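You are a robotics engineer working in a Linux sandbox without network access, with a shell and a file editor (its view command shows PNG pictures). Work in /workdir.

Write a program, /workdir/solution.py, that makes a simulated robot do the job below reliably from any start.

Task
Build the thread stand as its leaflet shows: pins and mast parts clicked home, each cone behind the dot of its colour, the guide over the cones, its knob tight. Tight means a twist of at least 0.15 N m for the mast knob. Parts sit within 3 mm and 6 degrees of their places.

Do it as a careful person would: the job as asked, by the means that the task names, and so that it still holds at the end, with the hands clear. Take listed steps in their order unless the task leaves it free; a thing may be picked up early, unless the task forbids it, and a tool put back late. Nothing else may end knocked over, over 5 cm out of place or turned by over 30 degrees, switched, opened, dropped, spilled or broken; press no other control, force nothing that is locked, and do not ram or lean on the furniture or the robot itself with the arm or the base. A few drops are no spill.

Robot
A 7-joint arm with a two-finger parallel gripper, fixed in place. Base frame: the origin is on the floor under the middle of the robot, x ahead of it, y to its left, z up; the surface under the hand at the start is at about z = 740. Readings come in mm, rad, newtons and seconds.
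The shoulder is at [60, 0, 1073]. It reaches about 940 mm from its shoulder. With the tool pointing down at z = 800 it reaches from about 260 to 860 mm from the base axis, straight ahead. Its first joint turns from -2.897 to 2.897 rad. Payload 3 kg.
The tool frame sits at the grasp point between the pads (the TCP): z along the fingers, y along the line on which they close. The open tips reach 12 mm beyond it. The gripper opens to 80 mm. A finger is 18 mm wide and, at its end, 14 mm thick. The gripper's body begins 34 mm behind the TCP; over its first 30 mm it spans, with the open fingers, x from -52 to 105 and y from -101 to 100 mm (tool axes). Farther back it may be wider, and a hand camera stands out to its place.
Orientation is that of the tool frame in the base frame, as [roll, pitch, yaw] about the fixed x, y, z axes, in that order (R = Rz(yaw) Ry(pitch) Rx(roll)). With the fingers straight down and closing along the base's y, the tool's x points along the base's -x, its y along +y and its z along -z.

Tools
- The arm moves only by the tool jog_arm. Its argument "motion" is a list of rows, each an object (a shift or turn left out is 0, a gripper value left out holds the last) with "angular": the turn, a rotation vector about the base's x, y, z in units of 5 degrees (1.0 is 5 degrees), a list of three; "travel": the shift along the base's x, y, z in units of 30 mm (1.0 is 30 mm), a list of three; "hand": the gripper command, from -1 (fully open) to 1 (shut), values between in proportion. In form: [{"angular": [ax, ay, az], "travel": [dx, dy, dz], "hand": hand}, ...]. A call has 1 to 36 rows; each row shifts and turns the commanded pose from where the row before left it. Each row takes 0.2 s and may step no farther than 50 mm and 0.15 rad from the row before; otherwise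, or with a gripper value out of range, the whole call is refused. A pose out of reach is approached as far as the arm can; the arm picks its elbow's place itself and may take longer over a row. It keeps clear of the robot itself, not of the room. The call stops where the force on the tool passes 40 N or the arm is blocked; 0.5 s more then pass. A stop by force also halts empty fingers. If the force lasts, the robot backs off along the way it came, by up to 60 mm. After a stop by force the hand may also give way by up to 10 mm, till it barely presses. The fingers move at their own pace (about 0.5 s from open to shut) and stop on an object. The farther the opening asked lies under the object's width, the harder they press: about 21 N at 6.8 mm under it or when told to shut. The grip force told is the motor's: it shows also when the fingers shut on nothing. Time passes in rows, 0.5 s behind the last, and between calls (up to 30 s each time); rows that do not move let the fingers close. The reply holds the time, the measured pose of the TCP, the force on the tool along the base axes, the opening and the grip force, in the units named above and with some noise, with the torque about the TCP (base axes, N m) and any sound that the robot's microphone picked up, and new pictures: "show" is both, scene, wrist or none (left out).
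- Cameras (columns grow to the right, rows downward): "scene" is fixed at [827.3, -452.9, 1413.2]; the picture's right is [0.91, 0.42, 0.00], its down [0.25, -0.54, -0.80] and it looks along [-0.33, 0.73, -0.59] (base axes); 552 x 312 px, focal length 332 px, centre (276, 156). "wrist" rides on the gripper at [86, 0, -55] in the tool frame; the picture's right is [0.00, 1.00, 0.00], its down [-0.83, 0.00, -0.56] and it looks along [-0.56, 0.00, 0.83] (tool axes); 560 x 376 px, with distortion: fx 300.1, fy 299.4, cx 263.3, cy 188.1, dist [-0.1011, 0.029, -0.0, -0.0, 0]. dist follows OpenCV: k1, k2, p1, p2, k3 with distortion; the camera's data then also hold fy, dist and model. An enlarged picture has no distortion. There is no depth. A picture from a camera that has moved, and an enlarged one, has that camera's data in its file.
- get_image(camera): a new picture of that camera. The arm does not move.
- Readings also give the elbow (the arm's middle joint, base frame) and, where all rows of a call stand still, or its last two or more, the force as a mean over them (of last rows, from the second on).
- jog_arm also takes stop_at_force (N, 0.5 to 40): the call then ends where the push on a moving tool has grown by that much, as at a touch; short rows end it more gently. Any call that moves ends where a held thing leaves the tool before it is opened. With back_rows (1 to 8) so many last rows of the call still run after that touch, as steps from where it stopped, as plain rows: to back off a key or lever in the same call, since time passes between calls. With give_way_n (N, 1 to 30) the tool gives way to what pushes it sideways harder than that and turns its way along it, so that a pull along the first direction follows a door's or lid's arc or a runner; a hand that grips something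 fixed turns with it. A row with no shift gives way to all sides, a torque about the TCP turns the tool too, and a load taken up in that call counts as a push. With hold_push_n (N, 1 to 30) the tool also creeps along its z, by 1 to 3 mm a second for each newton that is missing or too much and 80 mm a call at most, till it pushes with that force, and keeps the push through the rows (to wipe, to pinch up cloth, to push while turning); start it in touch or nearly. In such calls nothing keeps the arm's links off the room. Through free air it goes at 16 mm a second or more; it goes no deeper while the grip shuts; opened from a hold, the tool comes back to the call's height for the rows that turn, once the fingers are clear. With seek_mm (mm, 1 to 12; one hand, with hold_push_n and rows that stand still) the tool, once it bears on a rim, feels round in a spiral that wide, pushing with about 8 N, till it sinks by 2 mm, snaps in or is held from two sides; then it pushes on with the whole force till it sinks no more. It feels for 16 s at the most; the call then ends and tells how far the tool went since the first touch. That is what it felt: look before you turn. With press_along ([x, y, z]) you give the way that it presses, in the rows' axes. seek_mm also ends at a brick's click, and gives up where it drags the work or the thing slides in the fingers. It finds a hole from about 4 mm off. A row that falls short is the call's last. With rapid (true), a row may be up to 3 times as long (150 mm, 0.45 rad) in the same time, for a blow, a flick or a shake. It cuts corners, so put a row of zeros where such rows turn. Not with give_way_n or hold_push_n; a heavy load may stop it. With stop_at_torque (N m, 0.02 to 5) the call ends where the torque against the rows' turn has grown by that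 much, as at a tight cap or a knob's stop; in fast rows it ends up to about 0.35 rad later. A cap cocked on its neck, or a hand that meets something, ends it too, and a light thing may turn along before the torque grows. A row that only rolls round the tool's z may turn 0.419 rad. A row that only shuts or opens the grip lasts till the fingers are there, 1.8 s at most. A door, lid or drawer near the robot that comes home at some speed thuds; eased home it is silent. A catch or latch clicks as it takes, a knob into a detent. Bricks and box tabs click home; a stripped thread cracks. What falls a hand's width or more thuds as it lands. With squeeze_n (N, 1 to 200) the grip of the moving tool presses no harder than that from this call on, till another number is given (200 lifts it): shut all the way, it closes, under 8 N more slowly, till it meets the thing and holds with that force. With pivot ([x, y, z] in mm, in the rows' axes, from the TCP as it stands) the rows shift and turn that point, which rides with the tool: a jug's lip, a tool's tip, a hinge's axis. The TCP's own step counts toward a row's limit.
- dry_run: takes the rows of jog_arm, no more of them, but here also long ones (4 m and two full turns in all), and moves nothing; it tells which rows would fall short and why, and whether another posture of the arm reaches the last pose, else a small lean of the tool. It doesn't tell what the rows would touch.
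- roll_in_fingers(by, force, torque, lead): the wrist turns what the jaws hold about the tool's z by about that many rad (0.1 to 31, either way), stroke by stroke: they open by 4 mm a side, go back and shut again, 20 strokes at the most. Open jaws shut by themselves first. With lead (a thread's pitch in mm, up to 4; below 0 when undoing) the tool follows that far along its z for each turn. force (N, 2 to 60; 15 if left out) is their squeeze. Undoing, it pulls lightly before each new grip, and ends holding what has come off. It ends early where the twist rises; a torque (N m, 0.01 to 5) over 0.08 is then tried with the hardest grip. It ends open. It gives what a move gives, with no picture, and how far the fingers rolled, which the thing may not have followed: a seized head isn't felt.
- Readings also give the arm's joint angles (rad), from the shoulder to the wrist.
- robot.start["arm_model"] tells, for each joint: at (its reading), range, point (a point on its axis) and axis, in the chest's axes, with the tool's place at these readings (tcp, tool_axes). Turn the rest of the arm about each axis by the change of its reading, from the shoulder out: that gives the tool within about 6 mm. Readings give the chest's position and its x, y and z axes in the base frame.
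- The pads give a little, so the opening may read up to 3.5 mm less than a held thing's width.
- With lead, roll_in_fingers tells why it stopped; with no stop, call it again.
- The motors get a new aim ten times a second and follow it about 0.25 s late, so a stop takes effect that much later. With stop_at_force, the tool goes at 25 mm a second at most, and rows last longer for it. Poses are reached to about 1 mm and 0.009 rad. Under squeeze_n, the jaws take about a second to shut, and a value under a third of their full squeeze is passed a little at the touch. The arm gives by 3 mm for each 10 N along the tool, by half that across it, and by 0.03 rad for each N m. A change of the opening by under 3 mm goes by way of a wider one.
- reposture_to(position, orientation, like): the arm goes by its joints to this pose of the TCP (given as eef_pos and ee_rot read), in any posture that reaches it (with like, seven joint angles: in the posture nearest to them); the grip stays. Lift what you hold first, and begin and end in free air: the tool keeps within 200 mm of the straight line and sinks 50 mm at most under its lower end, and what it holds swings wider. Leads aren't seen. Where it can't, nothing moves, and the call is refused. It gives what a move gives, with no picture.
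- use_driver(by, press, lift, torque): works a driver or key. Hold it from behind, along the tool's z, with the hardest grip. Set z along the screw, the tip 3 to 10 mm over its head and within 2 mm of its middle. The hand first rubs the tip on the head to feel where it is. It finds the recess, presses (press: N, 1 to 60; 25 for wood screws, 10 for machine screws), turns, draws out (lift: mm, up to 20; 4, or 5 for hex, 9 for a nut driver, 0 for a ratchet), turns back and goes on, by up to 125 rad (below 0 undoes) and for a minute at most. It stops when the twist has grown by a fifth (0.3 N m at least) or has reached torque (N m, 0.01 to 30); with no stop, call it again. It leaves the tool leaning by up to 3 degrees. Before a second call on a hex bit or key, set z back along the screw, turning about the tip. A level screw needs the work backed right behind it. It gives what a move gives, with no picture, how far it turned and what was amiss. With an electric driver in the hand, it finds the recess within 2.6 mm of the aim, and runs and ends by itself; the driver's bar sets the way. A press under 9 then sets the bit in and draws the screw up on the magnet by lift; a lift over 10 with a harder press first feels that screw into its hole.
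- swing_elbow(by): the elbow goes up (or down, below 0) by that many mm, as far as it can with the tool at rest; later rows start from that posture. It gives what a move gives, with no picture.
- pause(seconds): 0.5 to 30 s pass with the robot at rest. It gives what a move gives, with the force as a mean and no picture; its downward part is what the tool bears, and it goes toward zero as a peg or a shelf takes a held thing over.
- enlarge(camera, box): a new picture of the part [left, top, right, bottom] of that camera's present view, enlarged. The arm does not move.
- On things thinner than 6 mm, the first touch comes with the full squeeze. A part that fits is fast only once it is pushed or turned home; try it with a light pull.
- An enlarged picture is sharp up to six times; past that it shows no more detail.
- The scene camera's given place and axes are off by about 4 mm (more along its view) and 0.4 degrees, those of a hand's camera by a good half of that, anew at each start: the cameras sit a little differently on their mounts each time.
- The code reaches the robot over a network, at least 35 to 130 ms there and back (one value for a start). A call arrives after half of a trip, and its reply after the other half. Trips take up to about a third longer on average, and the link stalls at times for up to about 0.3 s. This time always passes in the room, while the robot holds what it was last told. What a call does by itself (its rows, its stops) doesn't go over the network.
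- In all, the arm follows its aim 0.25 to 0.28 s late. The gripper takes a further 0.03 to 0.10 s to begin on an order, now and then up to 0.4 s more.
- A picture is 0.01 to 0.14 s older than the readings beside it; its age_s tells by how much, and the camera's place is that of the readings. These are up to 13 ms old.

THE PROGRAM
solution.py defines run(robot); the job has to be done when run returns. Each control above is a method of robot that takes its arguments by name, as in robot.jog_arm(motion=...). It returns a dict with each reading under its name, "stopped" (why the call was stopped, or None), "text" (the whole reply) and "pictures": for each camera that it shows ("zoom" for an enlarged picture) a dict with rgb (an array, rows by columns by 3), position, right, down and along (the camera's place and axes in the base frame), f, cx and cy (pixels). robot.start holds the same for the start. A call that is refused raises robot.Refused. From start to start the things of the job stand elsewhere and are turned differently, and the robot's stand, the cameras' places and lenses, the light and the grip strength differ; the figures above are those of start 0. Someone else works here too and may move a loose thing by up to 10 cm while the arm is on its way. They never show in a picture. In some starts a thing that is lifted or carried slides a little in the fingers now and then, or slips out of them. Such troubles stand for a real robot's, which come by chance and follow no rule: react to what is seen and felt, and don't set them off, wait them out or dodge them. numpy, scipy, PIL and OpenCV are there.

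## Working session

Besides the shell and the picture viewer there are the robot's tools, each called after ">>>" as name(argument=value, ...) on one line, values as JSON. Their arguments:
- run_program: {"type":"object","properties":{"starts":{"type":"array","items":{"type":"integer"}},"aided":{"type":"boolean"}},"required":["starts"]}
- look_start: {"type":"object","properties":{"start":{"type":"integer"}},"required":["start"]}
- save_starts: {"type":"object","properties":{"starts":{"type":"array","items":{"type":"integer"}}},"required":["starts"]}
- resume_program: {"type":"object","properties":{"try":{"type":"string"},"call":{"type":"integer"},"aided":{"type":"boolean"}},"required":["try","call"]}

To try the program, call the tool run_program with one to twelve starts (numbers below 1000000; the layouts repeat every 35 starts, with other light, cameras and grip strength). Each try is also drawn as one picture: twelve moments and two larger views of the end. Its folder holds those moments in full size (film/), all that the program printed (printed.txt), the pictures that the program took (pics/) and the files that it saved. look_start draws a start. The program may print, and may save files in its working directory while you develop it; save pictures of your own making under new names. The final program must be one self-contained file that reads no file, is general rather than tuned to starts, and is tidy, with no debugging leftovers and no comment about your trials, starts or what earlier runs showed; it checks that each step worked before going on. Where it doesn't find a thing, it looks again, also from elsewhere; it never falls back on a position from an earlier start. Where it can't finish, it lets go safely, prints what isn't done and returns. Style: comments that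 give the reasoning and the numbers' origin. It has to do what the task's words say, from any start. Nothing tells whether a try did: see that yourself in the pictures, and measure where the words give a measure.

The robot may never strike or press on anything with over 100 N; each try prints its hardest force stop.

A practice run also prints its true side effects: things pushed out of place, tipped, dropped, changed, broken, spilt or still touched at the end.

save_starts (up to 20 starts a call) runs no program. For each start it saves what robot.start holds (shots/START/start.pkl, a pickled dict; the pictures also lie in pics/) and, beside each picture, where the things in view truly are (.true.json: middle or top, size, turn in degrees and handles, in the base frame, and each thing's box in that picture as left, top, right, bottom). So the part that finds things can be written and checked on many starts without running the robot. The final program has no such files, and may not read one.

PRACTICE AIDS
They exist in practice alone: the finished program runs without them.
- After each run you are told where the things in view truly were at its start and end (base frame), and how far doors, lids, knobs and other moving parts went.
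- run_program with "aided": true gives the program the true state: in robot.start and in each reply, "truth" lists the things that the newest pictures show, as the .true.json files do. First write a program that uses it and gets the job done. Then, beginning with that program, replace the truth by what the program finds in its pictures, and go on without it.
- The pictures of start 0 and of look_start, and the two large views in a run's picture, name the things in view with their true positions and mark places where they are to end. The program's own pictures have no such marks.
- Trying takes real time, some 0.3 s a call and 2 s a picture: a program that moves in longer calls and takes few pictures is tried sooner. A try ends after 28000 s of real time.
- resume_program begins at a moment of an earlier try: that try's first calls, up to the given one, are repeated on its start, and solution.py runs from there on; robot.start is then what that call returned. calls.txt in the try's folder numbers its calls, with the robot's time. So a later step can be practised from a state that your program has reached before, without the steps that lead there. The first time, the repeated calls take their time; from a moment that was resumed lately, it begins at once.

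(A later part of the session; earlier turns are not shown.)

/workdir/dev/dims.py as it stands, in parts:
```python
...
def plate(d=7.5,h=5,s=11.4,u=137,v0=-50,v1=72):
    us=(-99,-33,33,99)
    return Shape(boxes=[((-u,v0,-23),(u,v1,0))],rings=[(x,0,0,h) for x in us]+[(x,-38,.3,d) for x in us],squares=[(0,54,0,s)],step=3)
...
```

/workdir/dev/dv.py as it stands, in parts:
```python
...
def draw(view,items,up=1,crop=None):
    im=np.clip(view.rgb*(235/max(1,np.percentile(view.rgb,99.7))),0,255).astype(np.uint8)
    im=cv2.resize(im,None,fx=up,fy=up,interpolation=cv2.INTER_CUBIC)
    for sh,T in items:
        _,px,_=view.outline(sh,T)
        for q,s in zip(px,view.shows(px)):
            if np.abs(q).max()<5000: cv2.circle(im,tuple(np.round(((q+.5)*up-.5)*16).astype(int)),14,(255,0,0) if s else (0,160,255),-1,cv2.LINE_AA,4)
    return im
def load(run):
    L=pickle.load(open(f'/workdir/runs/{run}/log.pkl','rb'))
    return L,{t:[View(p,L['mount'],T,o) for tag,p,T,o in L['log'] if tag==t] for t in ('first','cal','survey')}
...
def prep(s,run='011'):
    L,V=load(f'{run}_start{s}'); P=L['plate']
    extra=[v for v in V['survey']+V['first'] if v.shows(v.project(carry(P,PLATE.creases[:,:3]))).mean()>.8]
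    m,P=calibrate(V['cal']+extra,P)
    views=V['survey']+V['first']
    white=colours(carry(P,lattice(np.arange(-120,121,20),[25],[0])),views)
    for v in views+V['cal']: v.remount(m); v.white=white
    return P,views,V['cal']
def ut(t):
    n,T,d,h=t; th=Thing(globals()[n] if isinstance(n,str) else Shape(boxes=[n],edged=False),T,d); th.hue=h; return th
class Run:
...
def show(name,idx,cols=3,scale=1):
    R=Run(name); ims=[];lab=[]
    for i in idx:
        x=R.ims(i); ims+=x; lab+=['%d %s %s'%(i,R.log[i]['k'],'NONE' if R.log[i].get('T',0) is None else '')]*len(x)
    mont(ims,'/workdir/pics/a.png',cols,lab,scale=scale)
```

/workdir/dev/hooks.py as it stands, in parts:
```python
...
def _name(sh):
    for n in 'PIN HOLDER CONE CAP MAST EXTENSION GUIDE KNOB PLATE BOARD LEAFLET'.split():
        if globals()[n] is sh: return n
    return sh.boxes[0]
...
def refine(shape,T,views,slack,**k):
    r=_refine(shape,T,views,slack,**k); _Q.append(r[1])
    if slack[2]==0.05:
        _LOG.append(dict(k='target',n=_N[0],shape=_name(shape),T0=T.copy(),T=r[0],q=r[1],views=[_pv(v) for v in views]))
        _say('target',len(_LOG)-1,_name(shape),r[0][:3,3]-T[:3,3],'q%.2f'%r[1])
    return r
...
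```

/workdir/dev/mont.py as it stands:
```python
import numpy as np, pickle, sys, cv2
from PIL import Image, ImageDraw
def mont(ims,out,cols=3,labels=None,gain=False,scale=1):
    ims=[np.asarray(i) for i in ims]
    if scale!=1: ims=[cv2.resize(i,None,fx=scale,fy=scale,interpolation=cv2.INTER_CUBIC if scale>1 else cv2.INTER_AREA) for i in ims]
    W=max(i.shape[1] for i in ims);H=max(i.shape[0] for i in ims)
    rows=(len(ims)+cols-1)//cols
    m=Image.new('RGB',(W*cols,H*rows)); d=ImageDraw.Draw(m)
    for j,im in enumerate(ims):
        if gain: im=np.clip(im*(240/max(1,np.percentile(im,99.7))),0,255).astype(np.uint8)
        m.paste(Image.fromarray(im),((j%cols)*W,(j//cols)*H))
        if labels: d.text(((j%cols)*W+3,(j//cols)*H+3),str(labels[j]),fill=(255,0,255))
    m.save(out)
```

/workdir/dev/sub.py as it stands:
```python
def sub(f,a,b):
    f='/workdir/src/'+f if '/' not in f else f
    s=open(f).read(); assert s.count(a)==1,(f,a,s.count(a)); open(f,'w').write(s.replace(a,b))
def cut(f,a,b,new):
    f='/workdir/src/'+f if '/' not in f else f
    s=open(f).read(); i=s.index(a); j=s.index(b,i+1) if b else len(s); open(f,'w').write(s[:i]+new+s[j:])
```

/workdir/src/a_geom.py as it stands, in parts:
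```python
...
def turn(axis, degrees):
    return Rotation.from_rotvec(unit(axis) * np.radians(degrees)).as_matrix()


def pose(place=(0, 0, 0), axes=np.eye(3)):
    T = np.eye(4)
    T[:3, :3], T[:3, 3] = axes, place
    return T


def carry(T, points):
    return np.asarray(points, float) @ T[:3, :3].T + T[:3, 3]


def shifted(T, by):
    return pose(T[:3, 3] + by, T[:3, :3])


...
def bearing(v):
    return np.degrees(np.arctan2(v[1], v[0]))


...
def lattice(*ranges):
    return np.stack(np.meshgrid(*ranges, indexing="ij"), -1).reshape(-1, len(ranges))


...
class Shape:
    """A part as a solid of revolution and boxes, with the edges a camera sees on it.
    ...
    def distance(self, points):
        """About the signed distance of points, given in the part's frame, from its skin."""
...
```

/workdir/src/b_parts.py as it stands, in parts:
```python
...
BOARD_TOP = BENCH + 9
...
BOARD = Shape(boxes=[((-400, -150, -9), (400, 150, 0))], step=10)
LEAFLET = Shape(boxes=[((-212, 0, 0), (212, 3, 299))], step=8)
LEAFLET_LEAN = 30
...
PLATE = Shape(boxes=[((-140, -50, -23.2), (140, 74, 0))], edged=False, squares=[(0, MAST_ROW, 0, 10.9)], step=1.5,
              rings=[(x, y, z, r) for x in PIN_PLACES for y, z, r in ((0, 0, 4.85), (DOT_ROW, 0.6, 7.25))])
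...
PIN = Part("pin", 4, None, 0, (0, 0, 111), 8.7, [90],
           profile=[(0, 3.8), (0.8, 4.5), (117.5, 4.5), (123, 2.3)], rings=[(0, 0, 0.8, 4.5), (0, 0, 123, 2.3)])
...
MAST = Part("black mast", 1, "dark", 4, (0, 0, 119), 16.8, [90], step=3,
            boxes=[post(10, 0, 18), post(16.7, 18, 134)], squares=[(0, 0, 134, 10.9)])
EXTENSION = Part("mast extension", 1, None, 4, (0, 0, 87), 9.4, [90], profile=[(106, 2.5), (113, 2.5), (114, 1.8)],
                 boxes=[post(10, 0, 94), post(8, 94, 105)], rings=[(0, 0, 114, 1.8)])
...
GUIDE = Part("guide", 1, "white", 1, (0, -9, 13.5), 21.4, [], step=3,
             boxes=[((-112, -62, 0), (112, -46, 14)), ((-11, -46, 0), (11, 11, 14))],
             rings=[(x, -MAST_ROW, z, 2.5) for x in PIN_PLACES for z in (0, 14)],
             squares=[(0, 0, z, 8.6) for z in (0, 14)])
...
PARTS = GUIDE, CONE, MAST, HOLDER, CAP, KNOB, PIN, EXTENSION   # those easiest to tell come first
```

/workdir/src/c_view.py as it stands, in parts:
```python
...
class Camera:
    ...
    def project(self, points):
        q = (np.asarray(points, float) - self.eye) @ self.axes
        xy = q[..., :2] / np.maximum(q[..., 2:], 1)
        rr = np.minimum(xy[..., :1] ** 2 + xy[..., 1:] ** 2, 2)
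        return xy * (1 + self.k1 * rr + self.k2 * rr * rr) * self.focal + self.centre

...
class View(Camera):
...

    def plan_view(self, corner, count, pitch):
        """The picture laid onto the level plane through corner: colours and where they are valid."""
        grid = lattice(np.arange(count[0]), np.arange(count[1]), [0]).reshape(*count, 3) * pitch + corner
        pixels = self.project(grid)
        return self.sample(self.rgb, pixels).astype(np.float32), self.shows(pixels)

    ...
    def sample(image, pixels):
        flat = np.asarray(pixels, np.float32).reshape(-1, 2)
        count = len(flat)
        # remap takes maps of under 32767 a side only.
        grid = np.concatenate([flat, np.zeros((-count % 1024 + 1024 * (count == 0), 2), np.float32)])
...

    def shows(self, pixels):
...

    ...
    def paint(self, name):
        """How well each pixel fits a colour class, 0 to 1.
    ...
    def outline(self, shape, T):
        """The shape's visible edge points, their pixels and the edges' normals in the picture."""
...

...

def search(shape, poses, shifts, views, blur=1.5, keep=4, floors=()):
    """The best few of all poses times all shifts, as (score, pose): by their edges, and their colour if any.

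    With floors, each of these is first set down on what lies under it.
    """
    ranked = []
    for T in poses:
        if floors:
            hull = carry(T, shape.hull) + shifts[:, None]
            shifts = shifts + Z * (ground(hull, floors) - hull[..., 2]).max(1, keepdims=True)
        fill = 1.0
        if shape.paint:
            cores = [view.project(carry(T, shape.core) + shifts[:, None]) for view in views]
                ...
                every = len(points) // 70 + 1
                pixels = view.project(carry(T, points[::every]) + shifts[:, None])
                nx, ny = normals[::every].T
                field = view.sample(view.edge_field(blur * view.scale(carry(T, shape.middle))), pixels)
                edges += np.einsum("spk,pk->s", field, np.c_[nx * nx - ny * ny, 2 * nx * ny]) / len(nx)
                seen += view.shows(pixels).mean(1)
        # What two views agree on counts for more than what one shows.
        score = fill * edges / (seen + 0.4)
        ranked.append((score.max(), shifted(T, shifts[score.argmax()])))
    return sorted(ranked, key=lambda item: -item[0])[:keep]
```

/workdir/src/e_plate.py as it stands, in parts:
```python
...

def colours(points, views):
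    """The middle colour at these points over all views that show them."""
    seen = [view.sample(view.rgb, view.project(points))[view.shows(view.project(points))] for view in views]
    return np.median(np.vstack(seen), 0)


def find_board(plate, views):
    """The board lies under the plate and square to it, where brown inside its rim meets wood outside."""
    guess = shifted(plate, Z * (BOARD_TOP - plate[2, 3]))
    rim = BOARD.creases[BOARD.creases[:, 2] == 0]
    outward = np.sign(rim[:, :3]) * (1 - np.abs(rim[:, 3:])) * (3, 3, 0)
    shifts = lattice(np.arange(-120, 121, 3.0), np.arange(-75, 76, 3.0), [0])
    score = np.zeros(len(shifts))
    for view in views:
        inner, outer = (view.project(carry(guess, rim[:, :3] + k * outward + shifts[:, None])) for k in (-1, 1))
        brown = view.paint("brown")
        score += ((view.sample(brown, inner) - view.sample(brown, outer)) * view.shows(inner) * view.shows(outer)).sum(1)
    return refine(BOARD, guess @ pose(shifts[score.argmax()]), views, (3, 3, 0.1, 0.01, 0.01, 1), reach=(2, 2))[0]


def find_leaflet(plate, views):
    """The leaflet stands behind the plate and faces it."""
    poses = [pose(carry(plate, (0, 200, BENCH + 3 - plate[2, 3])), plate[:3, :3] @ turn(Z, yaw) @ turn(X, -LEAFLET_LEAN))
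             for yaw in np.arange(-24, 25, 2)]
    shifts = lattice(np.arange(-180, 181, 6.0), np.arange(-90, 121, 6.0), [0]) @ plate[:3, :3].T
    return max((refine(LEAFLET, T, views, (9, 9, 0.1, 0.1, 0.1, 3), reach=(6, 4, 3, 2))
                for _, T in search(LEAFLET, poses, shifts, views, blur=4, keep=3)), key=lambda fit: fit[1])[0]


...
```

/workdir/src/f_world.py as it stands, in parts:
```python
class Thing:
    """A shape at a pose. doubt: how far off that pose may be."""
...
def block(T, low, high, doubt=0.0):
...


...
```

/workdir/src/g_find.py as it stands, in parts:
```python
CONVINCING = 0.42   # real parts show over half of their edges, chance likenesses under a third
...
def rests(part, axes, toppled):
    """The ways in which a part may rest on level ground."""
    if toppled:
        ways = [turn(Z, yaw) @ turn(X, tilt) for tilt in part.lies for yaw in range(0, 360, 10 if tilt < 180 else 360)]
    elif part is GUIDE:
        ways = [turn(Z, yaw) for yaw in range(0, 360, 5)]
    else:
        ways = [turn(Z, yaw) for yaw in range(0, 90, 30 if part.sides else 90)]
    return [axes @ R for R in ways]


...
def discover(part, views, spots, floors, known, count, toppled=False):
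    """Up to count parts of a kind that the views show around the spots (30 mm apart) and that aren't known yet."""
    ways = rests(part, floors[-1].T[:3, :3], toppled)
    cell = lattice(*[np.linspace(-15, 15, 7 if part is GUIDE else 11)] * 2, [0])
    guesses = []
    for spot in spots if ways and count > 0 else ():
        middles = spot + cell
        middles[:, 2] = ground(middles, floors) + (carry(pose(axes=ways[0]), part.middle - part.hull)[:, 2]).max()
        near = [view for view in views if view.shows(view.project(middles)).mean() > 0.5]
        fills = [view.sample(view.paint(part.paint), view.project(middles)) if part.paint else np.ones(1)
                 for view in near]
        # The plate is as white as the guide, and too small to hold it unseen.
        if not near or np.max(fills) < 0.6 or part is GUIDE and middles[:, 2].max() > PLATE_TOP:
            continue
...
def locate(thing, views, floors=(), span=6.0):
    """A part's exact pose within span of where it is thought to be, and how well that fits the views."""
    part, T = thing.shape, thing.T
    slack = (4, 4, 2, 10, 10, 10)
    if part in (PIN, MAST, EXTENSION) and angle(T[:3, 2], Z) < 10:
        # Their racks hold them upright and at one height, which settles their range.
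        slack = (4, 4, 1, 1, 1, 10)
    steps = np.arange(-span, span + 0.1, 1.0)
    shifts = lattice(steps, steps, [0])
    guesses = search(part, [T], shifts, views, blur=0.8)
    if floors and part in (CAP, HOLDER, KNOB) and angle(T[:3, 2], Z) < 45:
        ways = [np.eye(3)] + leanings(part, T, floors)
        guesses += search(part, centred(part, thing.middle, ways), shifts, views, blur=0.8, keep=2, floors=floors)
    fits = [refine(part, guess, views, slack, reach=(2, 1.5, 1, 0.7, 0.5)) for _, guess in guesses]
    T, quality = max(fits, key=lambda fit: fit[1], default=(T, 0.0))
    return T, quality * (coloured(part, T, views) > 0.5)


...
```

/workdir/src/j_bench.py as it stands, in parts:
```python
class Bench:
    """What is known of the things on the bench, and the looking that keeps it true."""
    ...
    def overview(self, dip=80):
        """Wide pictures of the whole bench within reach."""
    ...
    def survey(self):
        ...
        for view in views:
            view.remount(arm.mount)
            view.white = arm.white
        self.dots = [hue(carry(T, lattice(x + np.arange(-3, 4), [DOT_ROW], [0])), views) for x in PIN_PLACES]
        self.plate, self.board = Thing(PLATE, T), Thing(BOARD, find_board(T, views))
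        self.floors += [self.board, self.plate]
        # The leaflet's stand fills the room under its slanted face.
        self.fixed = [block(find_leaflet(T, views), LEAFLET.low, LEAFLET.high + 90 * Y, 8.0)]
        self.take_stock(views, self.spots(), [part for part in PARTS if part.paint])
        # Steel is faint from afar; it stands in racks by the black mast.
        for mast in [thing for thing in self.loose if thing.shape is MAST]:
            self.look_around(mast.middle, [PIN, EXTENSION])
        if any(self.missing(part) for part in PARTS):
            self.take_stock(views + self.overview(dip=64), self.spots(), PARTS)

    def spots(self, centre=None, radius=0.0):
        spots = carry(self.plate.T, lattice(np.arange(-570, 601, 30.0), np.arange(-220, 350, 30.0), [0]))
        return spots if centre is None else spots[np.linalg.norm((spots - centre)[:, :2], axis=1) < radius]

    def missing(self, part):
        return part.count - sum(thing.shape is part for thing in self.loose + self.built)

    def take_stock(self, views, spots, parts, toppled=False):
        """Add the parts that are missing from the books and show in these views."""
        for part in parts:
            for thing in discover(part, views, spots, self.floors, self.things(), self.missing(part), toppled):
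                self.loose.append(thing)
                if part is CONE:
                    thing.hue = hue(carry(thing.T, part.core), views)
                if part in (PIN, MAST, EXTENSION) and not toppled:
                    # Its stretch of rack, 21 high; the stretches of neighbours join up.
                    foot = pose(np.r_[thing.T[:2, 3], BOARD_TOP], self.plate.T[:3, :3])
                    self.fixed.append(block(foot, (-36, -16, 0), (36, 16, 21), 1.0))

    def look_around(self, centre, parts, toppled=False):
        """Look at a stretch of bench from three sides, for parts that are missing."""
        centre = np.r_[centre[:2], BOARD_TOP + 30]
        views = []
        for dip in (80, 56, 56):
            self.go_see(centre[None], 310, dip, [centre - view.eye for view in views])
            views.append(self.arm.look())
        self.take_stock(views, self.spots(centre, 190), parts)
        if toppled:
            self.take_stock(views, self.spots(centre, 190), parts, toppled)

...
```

View /workdir/runs/012_start2/film.png

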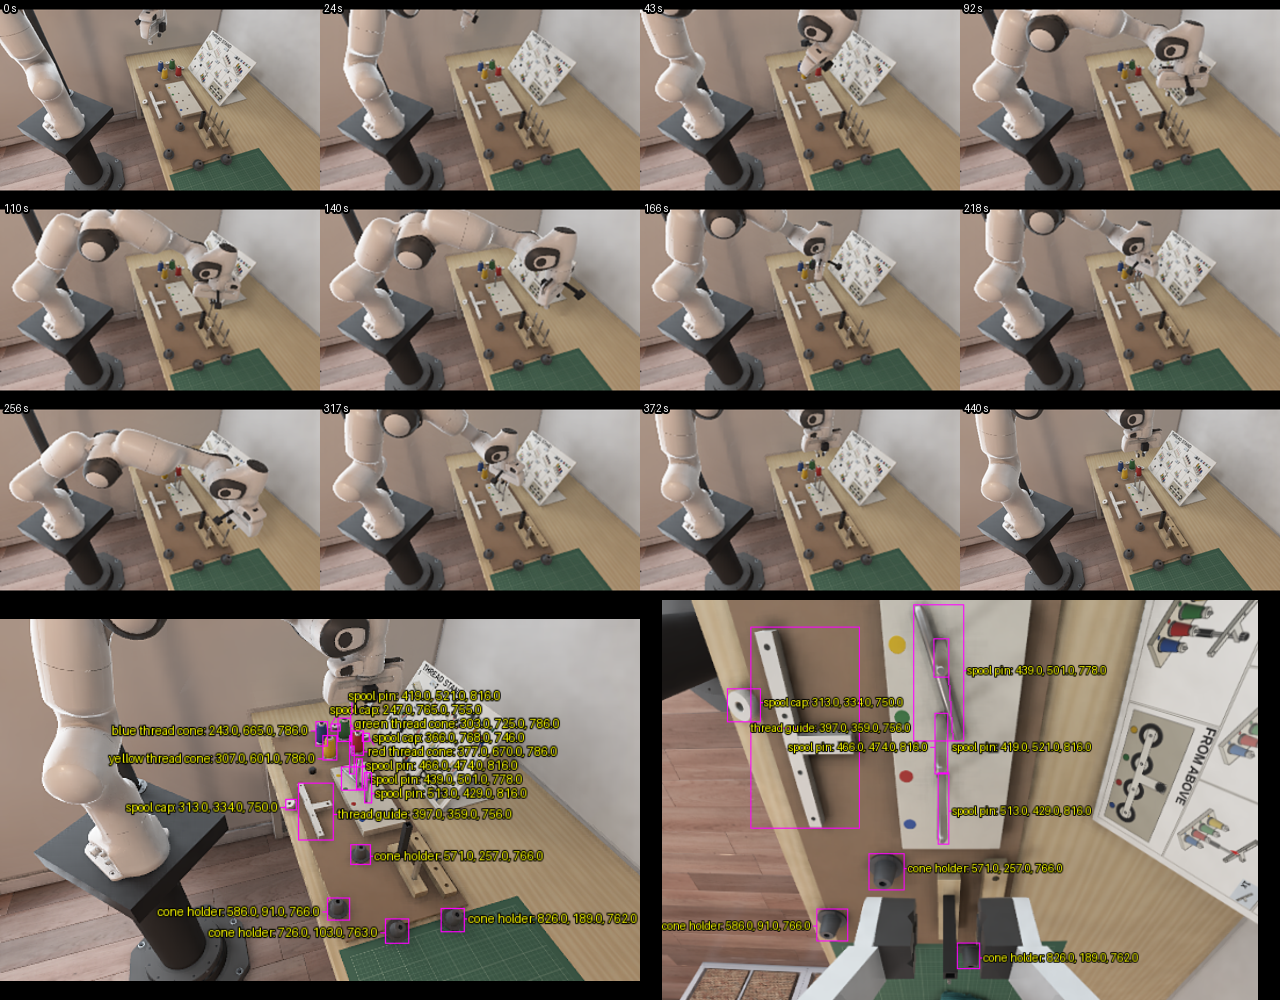

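```bash
cd /workdir; grep -a discover runs/012_start{1,7}/printed.txt | grep -a -e pin -e exten | cut -c1-200; cat > /tmp/c.py <<'E'
exec(open('/workdir/dev/dv.py').read())
show('012_start2',[6,28,31,33,44],cols=3)
E
export OMP_NUM_THREADS=1; python3 /tmp/c.py
```

```text
runs/012_start1/printed.txt:  [49 92s] discover 6 pin False 4/4 [(300, 75, 38, 0), (350, 75, 38, 0), (250, 75, 38, 0), (256, 21, 36, 0)] [60, 57, 57, 57, 56, 46, 40] 1s
runs/012_start1/printed.txt:  [49 92s] discover 7 mast extension False 1/1 [(311, 10, 34, 1)] [56, 39, 38, 34] 2s
runs/012_start1/printed.txt:  [67 123s] discover 12 pin False 1/1 [(200, 75, 38, 0)] [56, 45, 40, 37] 1s
runs/012_start1/printed.txt:  [203 288s] discover 51 pin False 1/1 [(350, 75, 38, 0)] [78, 53, 45, 43] 1s
runs/012_start7/printed.txt:  [49 86s] discover 6 pin False 4/4 [(300, 75, 39, 0), (250, 75, 39, 0), (350, 75, 39, 0), (224, 21, 37, 0)] [60, 60, 59, 50, 49, 38, 35] 2s
runs/012_start7/printed.txt:  [49 86s] discover 7 mast extension False 0/1 [] [37, 37, 32, 31] 2s
runs/012_start7/printed.txt:  [73 116s] discover 8 mast extension False 1/1 [(310, 10, 34, 0)] [46, 30, 28, 24] 20s
```

View /workdir/pics/a.png

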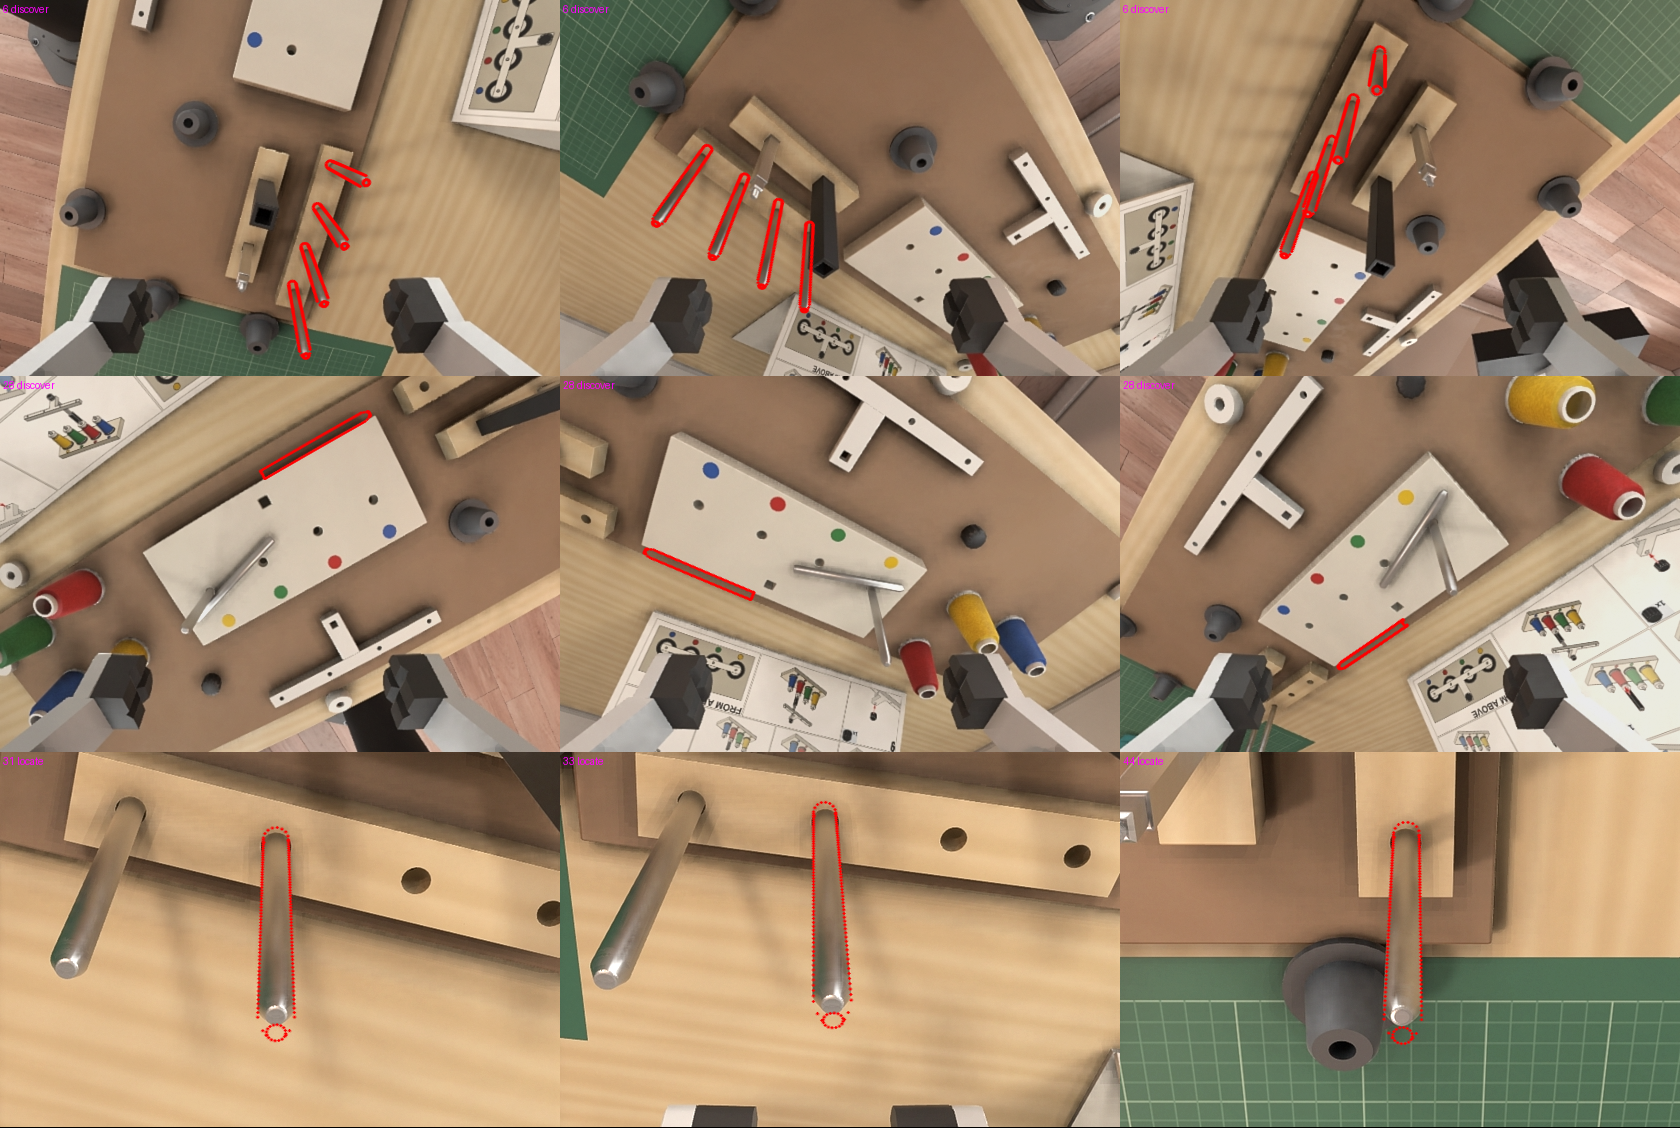

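```bash
cd /workdir; python3 - <<'E'
exec(open('dev/sub.py').read())
sub('c_view.py','''    def plan_view(''','''    def unexplained(self, things):
        """The same picture with the edges of these things blanked out, so that they can't pass for a new one."""
        view = copy.copy(self)
        marks = np.zeros_like(self.clear)
        for thing in things:
            pixels = self.outline(Shape(thing.shape.profile, thing.shape.boxes), thing.T)[1].round().astype(int)
            marks[tuple(pixels[((pixels >= 0) & (pixels < self.size)).all(1)].T[::-1])] = 1
        view.clear, view._fields = self.clear & ~cv2.dilate(marks, np.ones((4, 4), np.uint8)), {}
        return view

    def plan_view(''')
sub('c_view.py','''        ranked.append((score.max(), shifted(T, shifts[score.argmax()])))
''','''        for _ in range(peaks):
            best = shifts[score.argmax()]
            ranked.append((score.max(), shifted(T, best)))
            score[np.linalg.norm(shifts - best, axis=1) < 2.5] = -1
''')
sub('c_view.py','keep=4, floors=()):','keep=4, floors=(), peaks=1):')
sub('c_view.py','''    With floors, each of these is first set down on what lies under it.
''','''    With floors, each of these is first set down on what lies under it. peaks: how many places a pose may win.
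''')
sub('g_find.py','''    guesses = search(part, [T], shifts, views, blur=0.8)
''','''    # A thin part looks much the same anywhere along the line of sight, so several places are tried.
    guesses = [(0, T)] + search(part, [T], shifts, views, blur=0.8, peaks=1 if part.paint else 3)
''')
sub('g_find.py','''        ways = [turn(Z, yaw) @ turn(X, tilt) for tilt in part.lies for yaw in range(0, 360, 10 if tilt < 180 else 360)]
''','''        # In steps that move its ends by about 4 mm.
        yaws = np.linspace(0, 360, 4 * int(0.2 * part.size), endpoint=False)
        ways = [turn(Z, yaw) @ turn(X, tilt) for tilt in part.lies for yaw in (yaws if tilt < 180 else [0])]
''')
sub('g_find.py','''    guesses = []
    for spot''','''    if not part.paint:
        views = [view.unexplained([thing for thing in known if thing is not floors[0]]) for view in views]
    guesses = []
    for spot''')
E
cat > /tmp/c.py <<'E'
exec(open('/workdir/dev/dv.py').read())
_l=locate; Q=[]
def locate(thing,*a,**k):
    r=_l(thing,*a,**k); Q.append((round(100*r[1]),*carry(I,carry(r[0],thing.shape.middle)).round().astype(int).tolist())); return r
for name,idx in (('012_start2',(6,7,28)),('012_start1',(6,7,12,51)),('012_start7',(6,7))):
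    R=Run(name); I=np.linalg.inv(R.plate)
    for i in idx:
        e=R.log[i]; known=[ut(t) for t in e['known']]; Q.clear(); t=time.time()
        if e['shape']=='EXTENSION': known=[k for k in known if not (k.shape is PIN and (I@k.T)[1,3]<50)]
        r=discover(globals()[e['shape']],R.views(i),e['spots'],known[:3],known,e['count'],e['toppled'])
        print(name,i,e['shape'],'%.0fs'%(time.time()-t),len(r),sorted(Q)[::-1][:e['count']+3])
    for i,e in enumerate(R.log):
        if e['k']=='locate' and e['q']<.65 and e['shape']=='PIN':
            T,q=_l(Thing(PIN,e['T0']),R.views(i)); print('   ',i,'%.2f -> %.2f'%(e['q'],q),(I@T)[:3,3])
E
export OMP_NUM_THREADS=1; python3 /tmp/c.py
```

```text
012_start2 6 PIN 2s 3 [(63, 350, 75, 38), (62, 300, 75, 38), (59, 250, 75, 38), (39, 251, 0, 37), (38, 303, 66, 38), (37, 349, 100, 37), (35, 293, 96, 37)]
012_start2 7 EXTENSION 3s 1 [(50, 310, 10, 34), (41, 401, -89, 33), (38, 341, 101, 33), (34, 351, 89, 31)]
012_start2 28 PIN 31s 1 [(51, -41, -147, -19), (51, -50, -147, -19), (50, -70, 3, 4), (49, -83, -1, 4)]
    31 0.52 -> 0.78 [299.86  76.04 -23.22]
    33 0.54 -> 0.79 [299.96  75.7  -23.41]
    44 0.50 -> 0.75 [349.99  74.56 -22.96]
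012_start1 6 PIN 2s 4 [(60, 300, 75, 38), (58, 351, 75, 38), (57, 250, 75, 38), (43, 255, 85, 37), (41, 202, 85, 37), (39, 364, 91, 37), (37, 244, 63, 38)]
012_start1 7 EXTENSION 3s 1 [(49, 310, 10, 33), (36, 206, 99, 34), (36, 203, 87, 34), (36, 199, 77, 34)]
012_start1 12 PIN 2s 1 [(56, 200, 75, 38), (35, 190, 77, 38), (29, 309, 32, 37), (28, 182, 69, 38)]
012_start1 51 PIN 2s 1 [(82, 350, 75, 38), (50, 354, 71, 37), (32, 363, 117, 28), (27, 370, 109, 38)]
    9 0.45 -> 0.45 [250.72  22.96 -25.17]
    11 0.00 -> 0.00 [250.72  22.96 -25.17]
    14 0.54 -> 0.71 [199.93  75.25 -23.62]
    26 0.57 -> 0.84 [250.25  74.75 -23.29]
    38 0.53 -> 0.81 [300.02  75.08 -24.02]
    50 0.41 -> 0.77 [351.38  74.7  -23.9 ]
    53 0.60 -> 0.80 [351.    75.68 -23.6 ]
    55 0.46 -> 0.77 [350.86  76.01 -23.81]
    56 0.63 -> 0.80 [349.66  73.41 -22.59]
012_start7 6 PIN 2s 4 [(61, 300, 75, 40), (60, 250, 74, 40), (59, 350, 75, 39), (45, 405, -112, 29), (38, 257, 81, 40), (37, 294, 62, 38), (35, 308, 79, 38)]
012_start7 7 EXTENSION 3s 0 [(40, 405, -113, 34), (35, 415, 4, 26), (34, 307, 29, 34), (32, 309, 20, 35)]
    10 0.45 -> 0.48 [228.9   21.27 -23.79]
    14 0.52 -> 0.78 [249.46  75.06 -21.72]
    16 0.52 -> 0.74 [250.36  74.51 -21.81]
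    27 0.55 -> 0.81 [299.78  74.42 -21.91]
    29 0.57 -> 0.82 [300.29  74.59 -21.89]
    30 0.64 -> 0.83 [300.67  74.66 -21.78]
```

```bash
cd /workdir; cat > /tmp/c.py <<'E'
exec(open('/workdir/dev/dv.py').read())
_s=search; Q=[]
def search(sh,*a,**k):
    r=_s(sh,*a,**k)
    if k.get('keep')==1 and r: Q.append((round(100*r[0][0]),len(a[2]),*carry(I,carry(r[0][1],sh.middle)).round().astype(int).tolist()))
    return r
ims=[]
for name,idx in (('012_start1',(6,)),('012_start7',(6,7))):
    R=Run(name); I=np.linalg.inv(R.plate)
    for i in idx:
        e=R.log[i]; known=[ut(t) for t in e['known']]; Q.clear(); t=time.time()
        V=R.views(i)
        r=discover(globals()[e['shape']],V,e['spots'],known[:3],known,e['count'],e['toppled'])
        print(name,i,sorted(Q)[::-1][:16],[q for q in Q if np.hypot(q[2]-200,q[3]-75)<20 or np.hypot(q[2]-310,q[3]-10)<15])
        if i==6:
            for v in V:
                u=v.unexplained(known[1:]); im=draw(v,[]); im[u.clear==0]//=2; ims.append(im)
mont(ims,'/workdir/pics/a.png',3,['']*6,scale=1)
E
export OMP_NUM_THREADS=1; python3 /tmp/c.py
```

```text
012_start1 6 [(34, 3, 352, 76, 37), (30, 3, 300, 76, 37), (27, 3, 251, 73, 37), (21, 3, 300, 71, 37), (21, 3, 244, 63, 37), (21, 3, 204, 90, 38), (19, 3, 362, 91, 37), (19, 3, 255, 86, 37), (19, 2, 238, 22, 37), (18, 3, 351, 80, 37), (17, 3, 302, 91, 37), (16, 3, 375, 103, 37), (16, 3, 369, 80, 37), (16, 3, 356, 67, 37), (16, 3, 317, 101, 37), (16, 3, 262, 63, 37)] [(15, 3, 199, 78, 38), (13, 3, 206, 63, 37), (21, 3, 204, 90, 38), (7, 3, 300, 3, 37), (11, 3, 309, 11, 37), (14, 3, 309, 20, 37)]
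012_start7 6 [(26, 3, 300, 75, 38), (25, 3, 349, 73, 39), (22, 3, 250, 73, 38), (19, 3, 309, 20, 38), (19, 3, 308, 20, 38), (19, 2, 356, 123, 30), (18, 3, 309, 80, 38), (18, 3, 300, 62, 38), (17, 3, 405, -107, 30), (17, 3, 298, 95, 38), (16, 3, 356, 127, 30), (16, 3, 293, 125, 30), (16, 3, 259, 82, 38), (15, 3, 257, 54, 38), (14, 3, 311, 52, 38), (13, 3, 347, 54, 38)] [(9, 3, 186, 64, 38), (13, 3, 186, 65, 38), (11, 3, 201, 80, 38), (12, 3, 310, 0, 38), (19, 3, 308, 20, 38), (9, 3, 319, 0, 38), (19, 3, 309, 20, 38)]
012_start7 7 [(23, 1, 283, 28, 35), (20, 3, 405, -107, 35), (18, 3, 306, 30, 35), (18, 2, 298, 31, 35), (16, 3, 309, 20, 35), (16, 1, 291, 92, 35), (15, 3, 416, 3, 26), (14, 3, 405, -34, 35), (13, 2, 270, 28, 34), (12, 3, 405, -17, 35), (12, 3, 405, -72, 35), (12, 3, 186, 65, 34), (12, 2, 356, 84, 35), (12, 2, 203, 94, 34), (11, 3, 416, -36, 26), (11, 3, 186, 64, 34)] [(11, 3, 186, 64, 34), (12, 3, 186, 65, 34), (9, 2, 203, 64, 34), (12, 2, 203, 94, 34), (10, 3, 310, 0, 35), (16, 3, 309, 20, 35)]
```

View /workdir/pics/a.png

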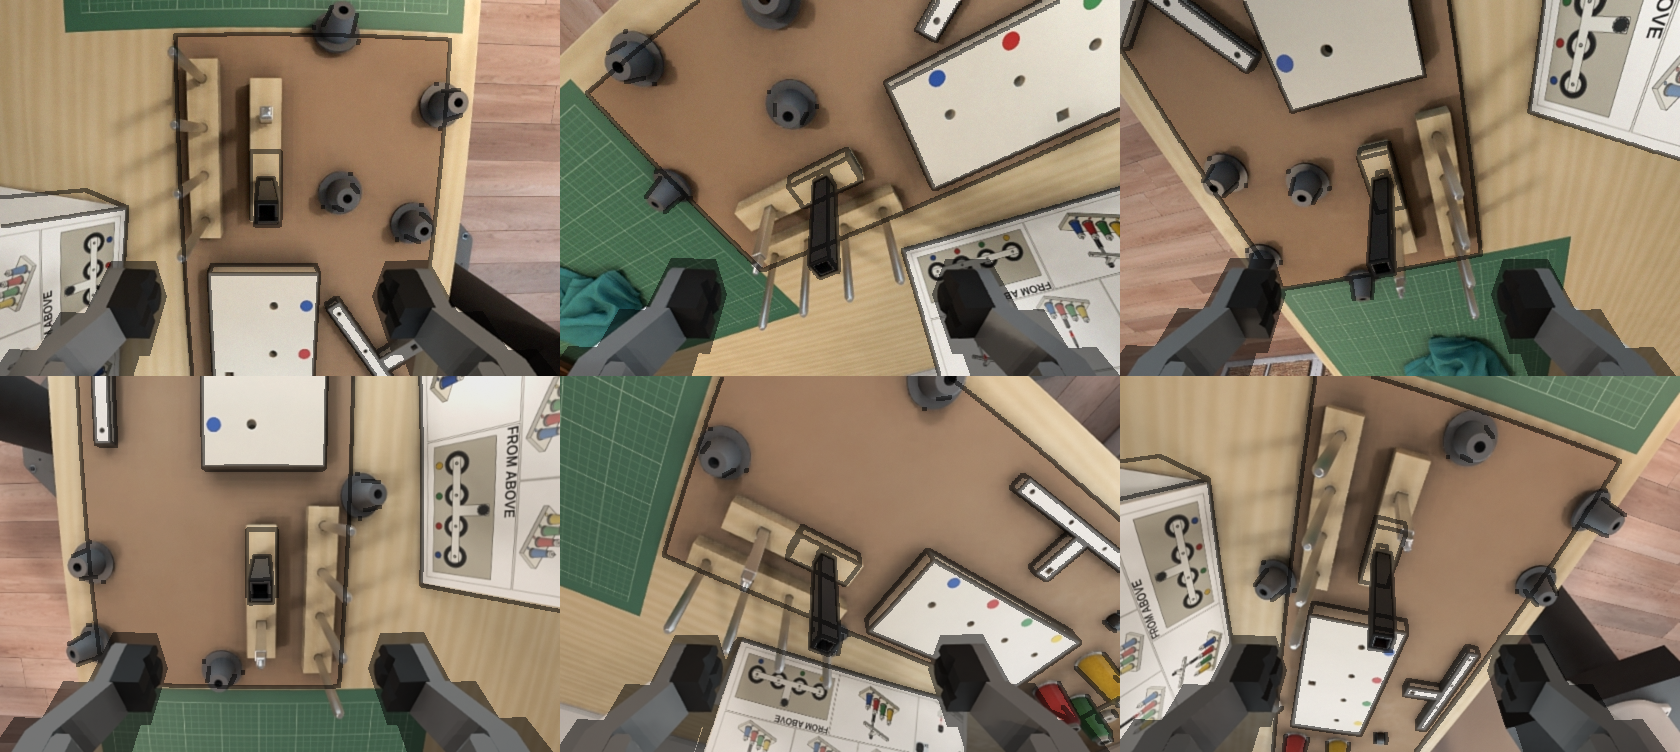

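```bash
cd /workdir; cat > /tmp/c.py <<'E'
exec(open('/workdir/dev/dv.py').read())
ims=[]
for name in ('012_start1','012_start7','012_start2'):
    R=Run(name); P=R.plate; I=np.linalg.inv(P); V=R.views(6)+R.views(0)
    for v in V: v.screen=[]
    items=[]
    for c,L in (((275,75),190),((275,10),130)):
        best=None
        d=np.array([L,32,21.]); T=P@pose((*c,-23.2))
        for rnd in range(3):
          for k,rng in ((0,np.arange(-12,13,2.)),(1,np.arange(-4,4.1,1)),(2,np.arange(-3,3.1,1))):
            res=[]
            for x in rng/(1+rnd):
                e=d.copy(); e[k]+=x
                sh=Shape(boxes=[((-e[0]/2,-e[1]/2,0),(e[0]/2,e[1]/2,e[2]))],step=3)
                U,q=refine(sh,T,V,(3,3,.1,.01,.01,1),reach=(3,1.5,1)); res.append((q,e,U,sh))
            q,d,U,sh=max(res,key=lambda r:r[0])
        print(name,d,'%.2f'%q,(I@U)[:3,3],round(bearing((I@U)[:3,0]),1)); items.append((sh,U))
    ims+=[draw(v,items) for v in V[:2]]
mont(ims,'/workdir/pics/a.png',3,['']*6,scale=1)
E
export OMP_NUM_THREADS=1; python3 /tmp/c.py
```

```text
012_start1 [190.    32.17  19.  ] 0.67 [275.26  74.95 -23.13] -0.1
012_start1 [149.  32.  21.] 0.69 [274.9    9.89 -23.11] -0.1
012_start7 [190.    32.33  20.17] 0.62 [275.18  74.76 -23.14] -0.0
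012_start7 [149.    32.    22.33] 0.66 [275.18   9.69 -23.15] -0.0
012_start2 [190.    32.    19.17] 0.69 [274.97  74.73 -23.1 ] 0.0
012_start2 [149.33  32.    21.33] 0.73 [274.79   9.54 -23.09] -0.0
```

View /workdir/pics/a.png

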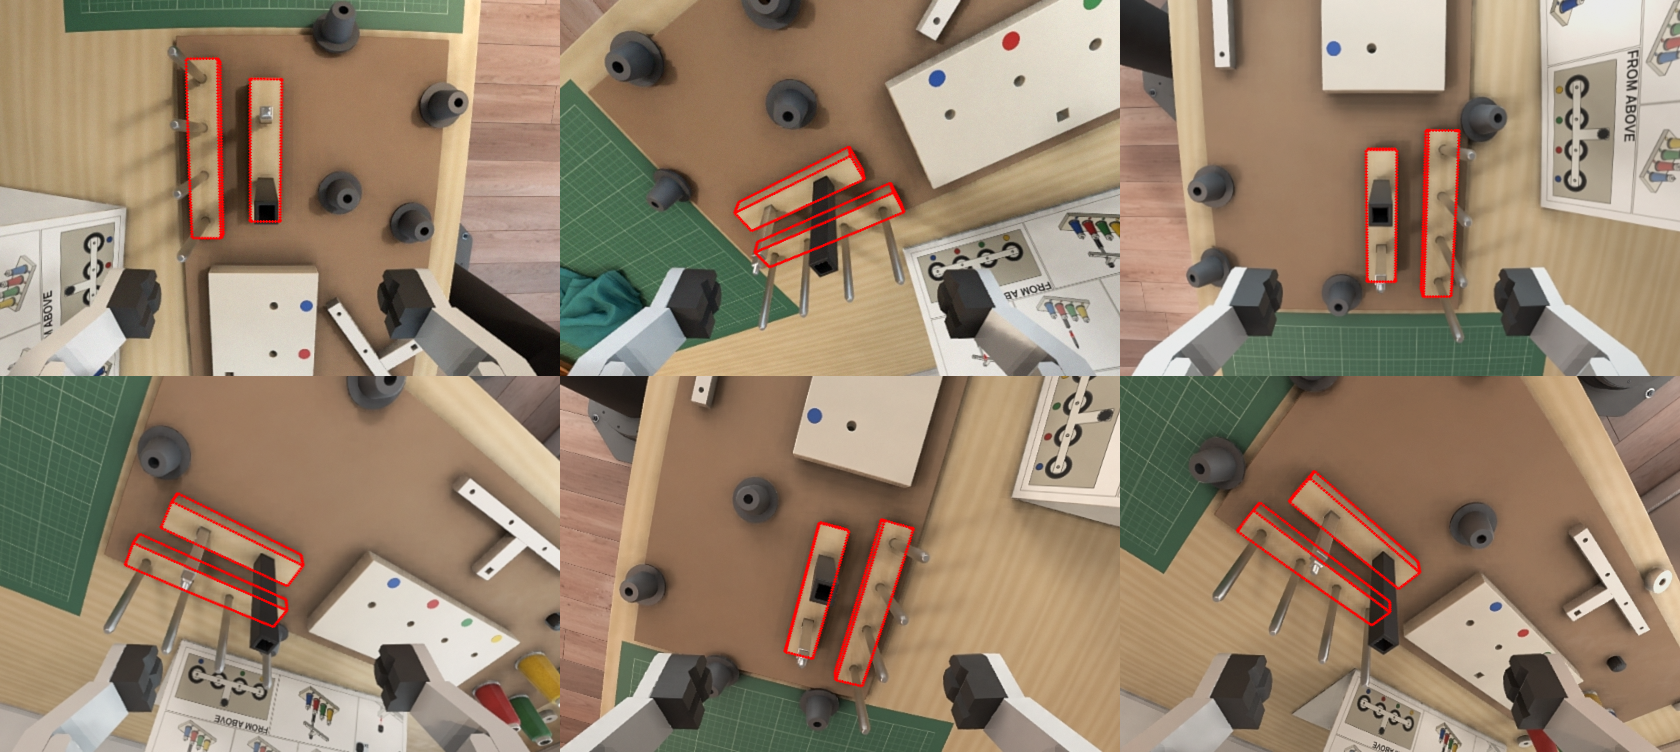

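```bash
cd /workdir; python3 - <<'E'
exec(open('dev/sub.py').read())
sub('b_parts.py','''LEAFLET = Shape(''','''PIN_RACK, PIN_SLOTS = Shape(boxes=[((-95, -16, 0), (95, 16, 20))], step=3), (-75, -25, 25, 75)
MAST_RACK, MAST_SLOTS = Shape(boxes=[((-75, -16, 0), (75, 16, 21))], step=3), (-35, 35)
LEAFLET = Shape(''')
cut('e_plate.py','def find_board(','def find_leaflet(','''def brown_rim(shape, T, shifts, views):
    """For each shift of a box, how much browner it is just inside the rim of its top than just outside."""
    rim = shape.creases[shape.creases[:, 2] == shape.height]
    outward = np.sign(rim[:, :3]) * (1 - np.abs(rim[:, 3:])) * (3, 3, 0)
    score = np.zeros(len(shifts))
    for view in views:
        inner, outer = (view.project(carry(T, rim[:, :3] + k * outward + shifts[:, None])) for k in (-1, 1))
        brown = view.paint("brown")
        score += ((view.sample(brown, inner) - view.sample(brown, outer)) * view.shows(inner) * view.shows(outer)).sum(1)
    return score


def find_board(plate, views):
    """The brown board lies under the plate and square to it."""
    guess = shifted(plate, Z * (BOARD_TOP - plate[2, 3]))
    shifts = lattice(np.arange(-120, 121, 3.0), np.arange(-75, 76, 3.0), [0])
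    guess = guess @ pose(shifts[brown_rim(BOARD, guess, shifts, views).argmax()])
    return refine(BOARD, guess, views, (3, 3, 0.1, 0.01, 0.01, 1), reach=(2, 2))[0]


def find_rack(rack, board, views, known):
    """A pale rack stands on the board and along it, where nothing else does; None if it doesn't show."""
    shifts = lattice(*[np.arange(a, b, 3.0) for a, b in zip(BOARD.low - rack.low, BOARD.high - rack.high + 3)][:2], [0])
    spine = carry(board, shifts[:, None] + np.linspace(-1, 1, 9)[:, None] * rack.high * X + 10 * Z)
    shifts = shifts[np.min([thing.distance(spine) for thing in known], (0, 2)) > 5]
    guess = board @ pose(shifts[brown_rim(rack, board, shifts, views).argmin()])
    T, quality = refine(rack, guess, views, (3, 3, 0.1, 0.01, 0.01, 1), reach=(4, 3, 1.5, 1))
    return T if quality > CONVINCING else None


''')
s=open('src/e_plate.py').read().replace('\n\n\n\n\ndef colours','\n\n\ndef colours'); open('src/e_plate.py','w').write(s)
cut('j_bench.py','        self.take_stock(views, self.spots(), [part for part in PARTS if part.paint])','    def spots(','''        self.take_stock(views, self.spots(), [part for part in PARTS if part.paint])
        self.stock_racks(views)
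        if any(self.missing(part) for part in PARTS):
            self.take_stock(views + self.overview(dip=64), self.spots(), PARTS)

    def stock_racks(self, views):
        """Steel is faint from afar, but its racks aren't. Each slot gets a close look before it is emptied."""
        for rack, slots, part in ((PIN_RACK, PIN_SLOTS, PIN), (MAST_RACK, MAST_SLOTS, EXTENSION)):
            T = find_rack(rack, self.board.T, views, [self.plate] + self.fixed + [t for t in self.loose if t.shape is GUIDE])
            if T is not None:
                self.fixed.append(Thing(rack, T, 1.0))
                for foot in (T @ pose(X * slot) for slot in slots):
                    if self.missing(part) and all(thing.distance(foot[:3, 3] + 50 * Z) > 3 for thing in self.loose):
                        self.loose.append(Thing(part, foot, 2.0))

''')
cut('j_bench.py','                if part in (PIN, MAST, EXTENSION) and not toppled:','    def look_around','\n')
sub('dev/hooks.py',"PLATE BOARD LEAFLET'","PLATE BOARD LEAFLET PIN_RACK MAST_RACK'")
E
cat > /tmp/c.py <<'E'
exec(open('/workdir/dev/dv.py').read())
for s in map(int,sys.argv[1:]):
    P,views,cal=prep(s); I=np.linalg.inv(P)
    sc=pickle.load(open(f'/tmp/scene{s}.pkl','rb'))
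    class A: pass
    b=Bench(A()); b.plate=Thing(PLATE,P); b.board=Thing(BOARD,find_board(P,views)); b.floors+=[b.board,b.plate]; b.fixed=[block(find_leaflet(P, views), LEAFLET.low, LEAFLET.high + 90 * Y, 8.0)]
    b.loose=[Thing(p,T) for n,T,h in sc for p in PARTS if p.name==n and p.paint]
    t=time.time(); b.stock_racks(views)
    print(s,'%.0fs'%(time.time()-t),[(I@x.T)[:2,3].round(1).tolist() for x in b.fixed[1:]+b.loose if not x.shape.paint])
E
export OMP_NUM_THREADS=1; (python3 /tmp/c.py 15 2 4 5 7 9 > /tmp/o1 2>&1 & python3 /tmp/c.py 10 17 11 13 16 19 >/tmp/o2 2>&1; wait); cat /tmp/o1 /tmp/o2
```

```text
15 3s [[275.1, 75.2], [275.0, 10.4], [200.1, 75.1], [250.1, 75.2], [300.1, 75.2], [350.1, 75.2], [310.0, 10.4]]
2 3s [[272.4, 74.9], [275.1, 10.0], [197.4, 74.9], [247.4, 74.9], [297.4, 74.9], [347.4, 74.9], [310.1, 10.0]]
4 3s [[275.0, 74.9], [275.1, 9.9], [200.0, 75.0], [250.0, 74.9], [300.0, 74.8], [350.0, 74.8], [310.1, 9.8]]
5 3s [[275.2, 74.6], [275.0, 9.8], [200.2, 74.7], [250.2, 74.7], [300.2, 74.6], [350.2, 74.6], [310.0, 9.8]]
7 3s [[275.0, 74.9], [275.0, 9.9], [200.0, 74.9], [250.0, 74.9], [300.0, 74.9], [350.0, 75.0], [310.0, 9.9]]
9 3s [[275.3, 74.9], [275.2, 9.7], [200.3, 74.9], [250.3, 74.9], [300.3, 74.9], [350.3, 74.8], [310.2, 9.7]]
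10 4s [[275.1, 10.3], [310.1, 10.4]]
17 3s [[275.0, 75.1], [275.1, 10.4], [200.0, 75.1], [250.0, 75.1], [300.0, 75.1], [350.0, 75.1], [310.1, 10.5]]
11 3s [[275.1, 10.0], [310.1, 9.8]]
13 3s [[275.3, 74.6], [275.2, 9.5], [200.3, 74.8], [250.3, 74.7], [300.3, 74.5], [350.3, 74.4], [310.2, 9.4]]
16 3s [[275.0, 75.0], [275.2, 9.9], [200.0, 75.2], [250.0, 75.1], [300.0, 75.0], [350.0, 74.8], [310.2, 9.9]]
19 3s [[275.3, 74.7], [275.4, 9.6], [200.3, 74.8], [250.3, 74.8], [300.3, 74.7], [350.3, 74.7], [310.4, 9.6]]
```

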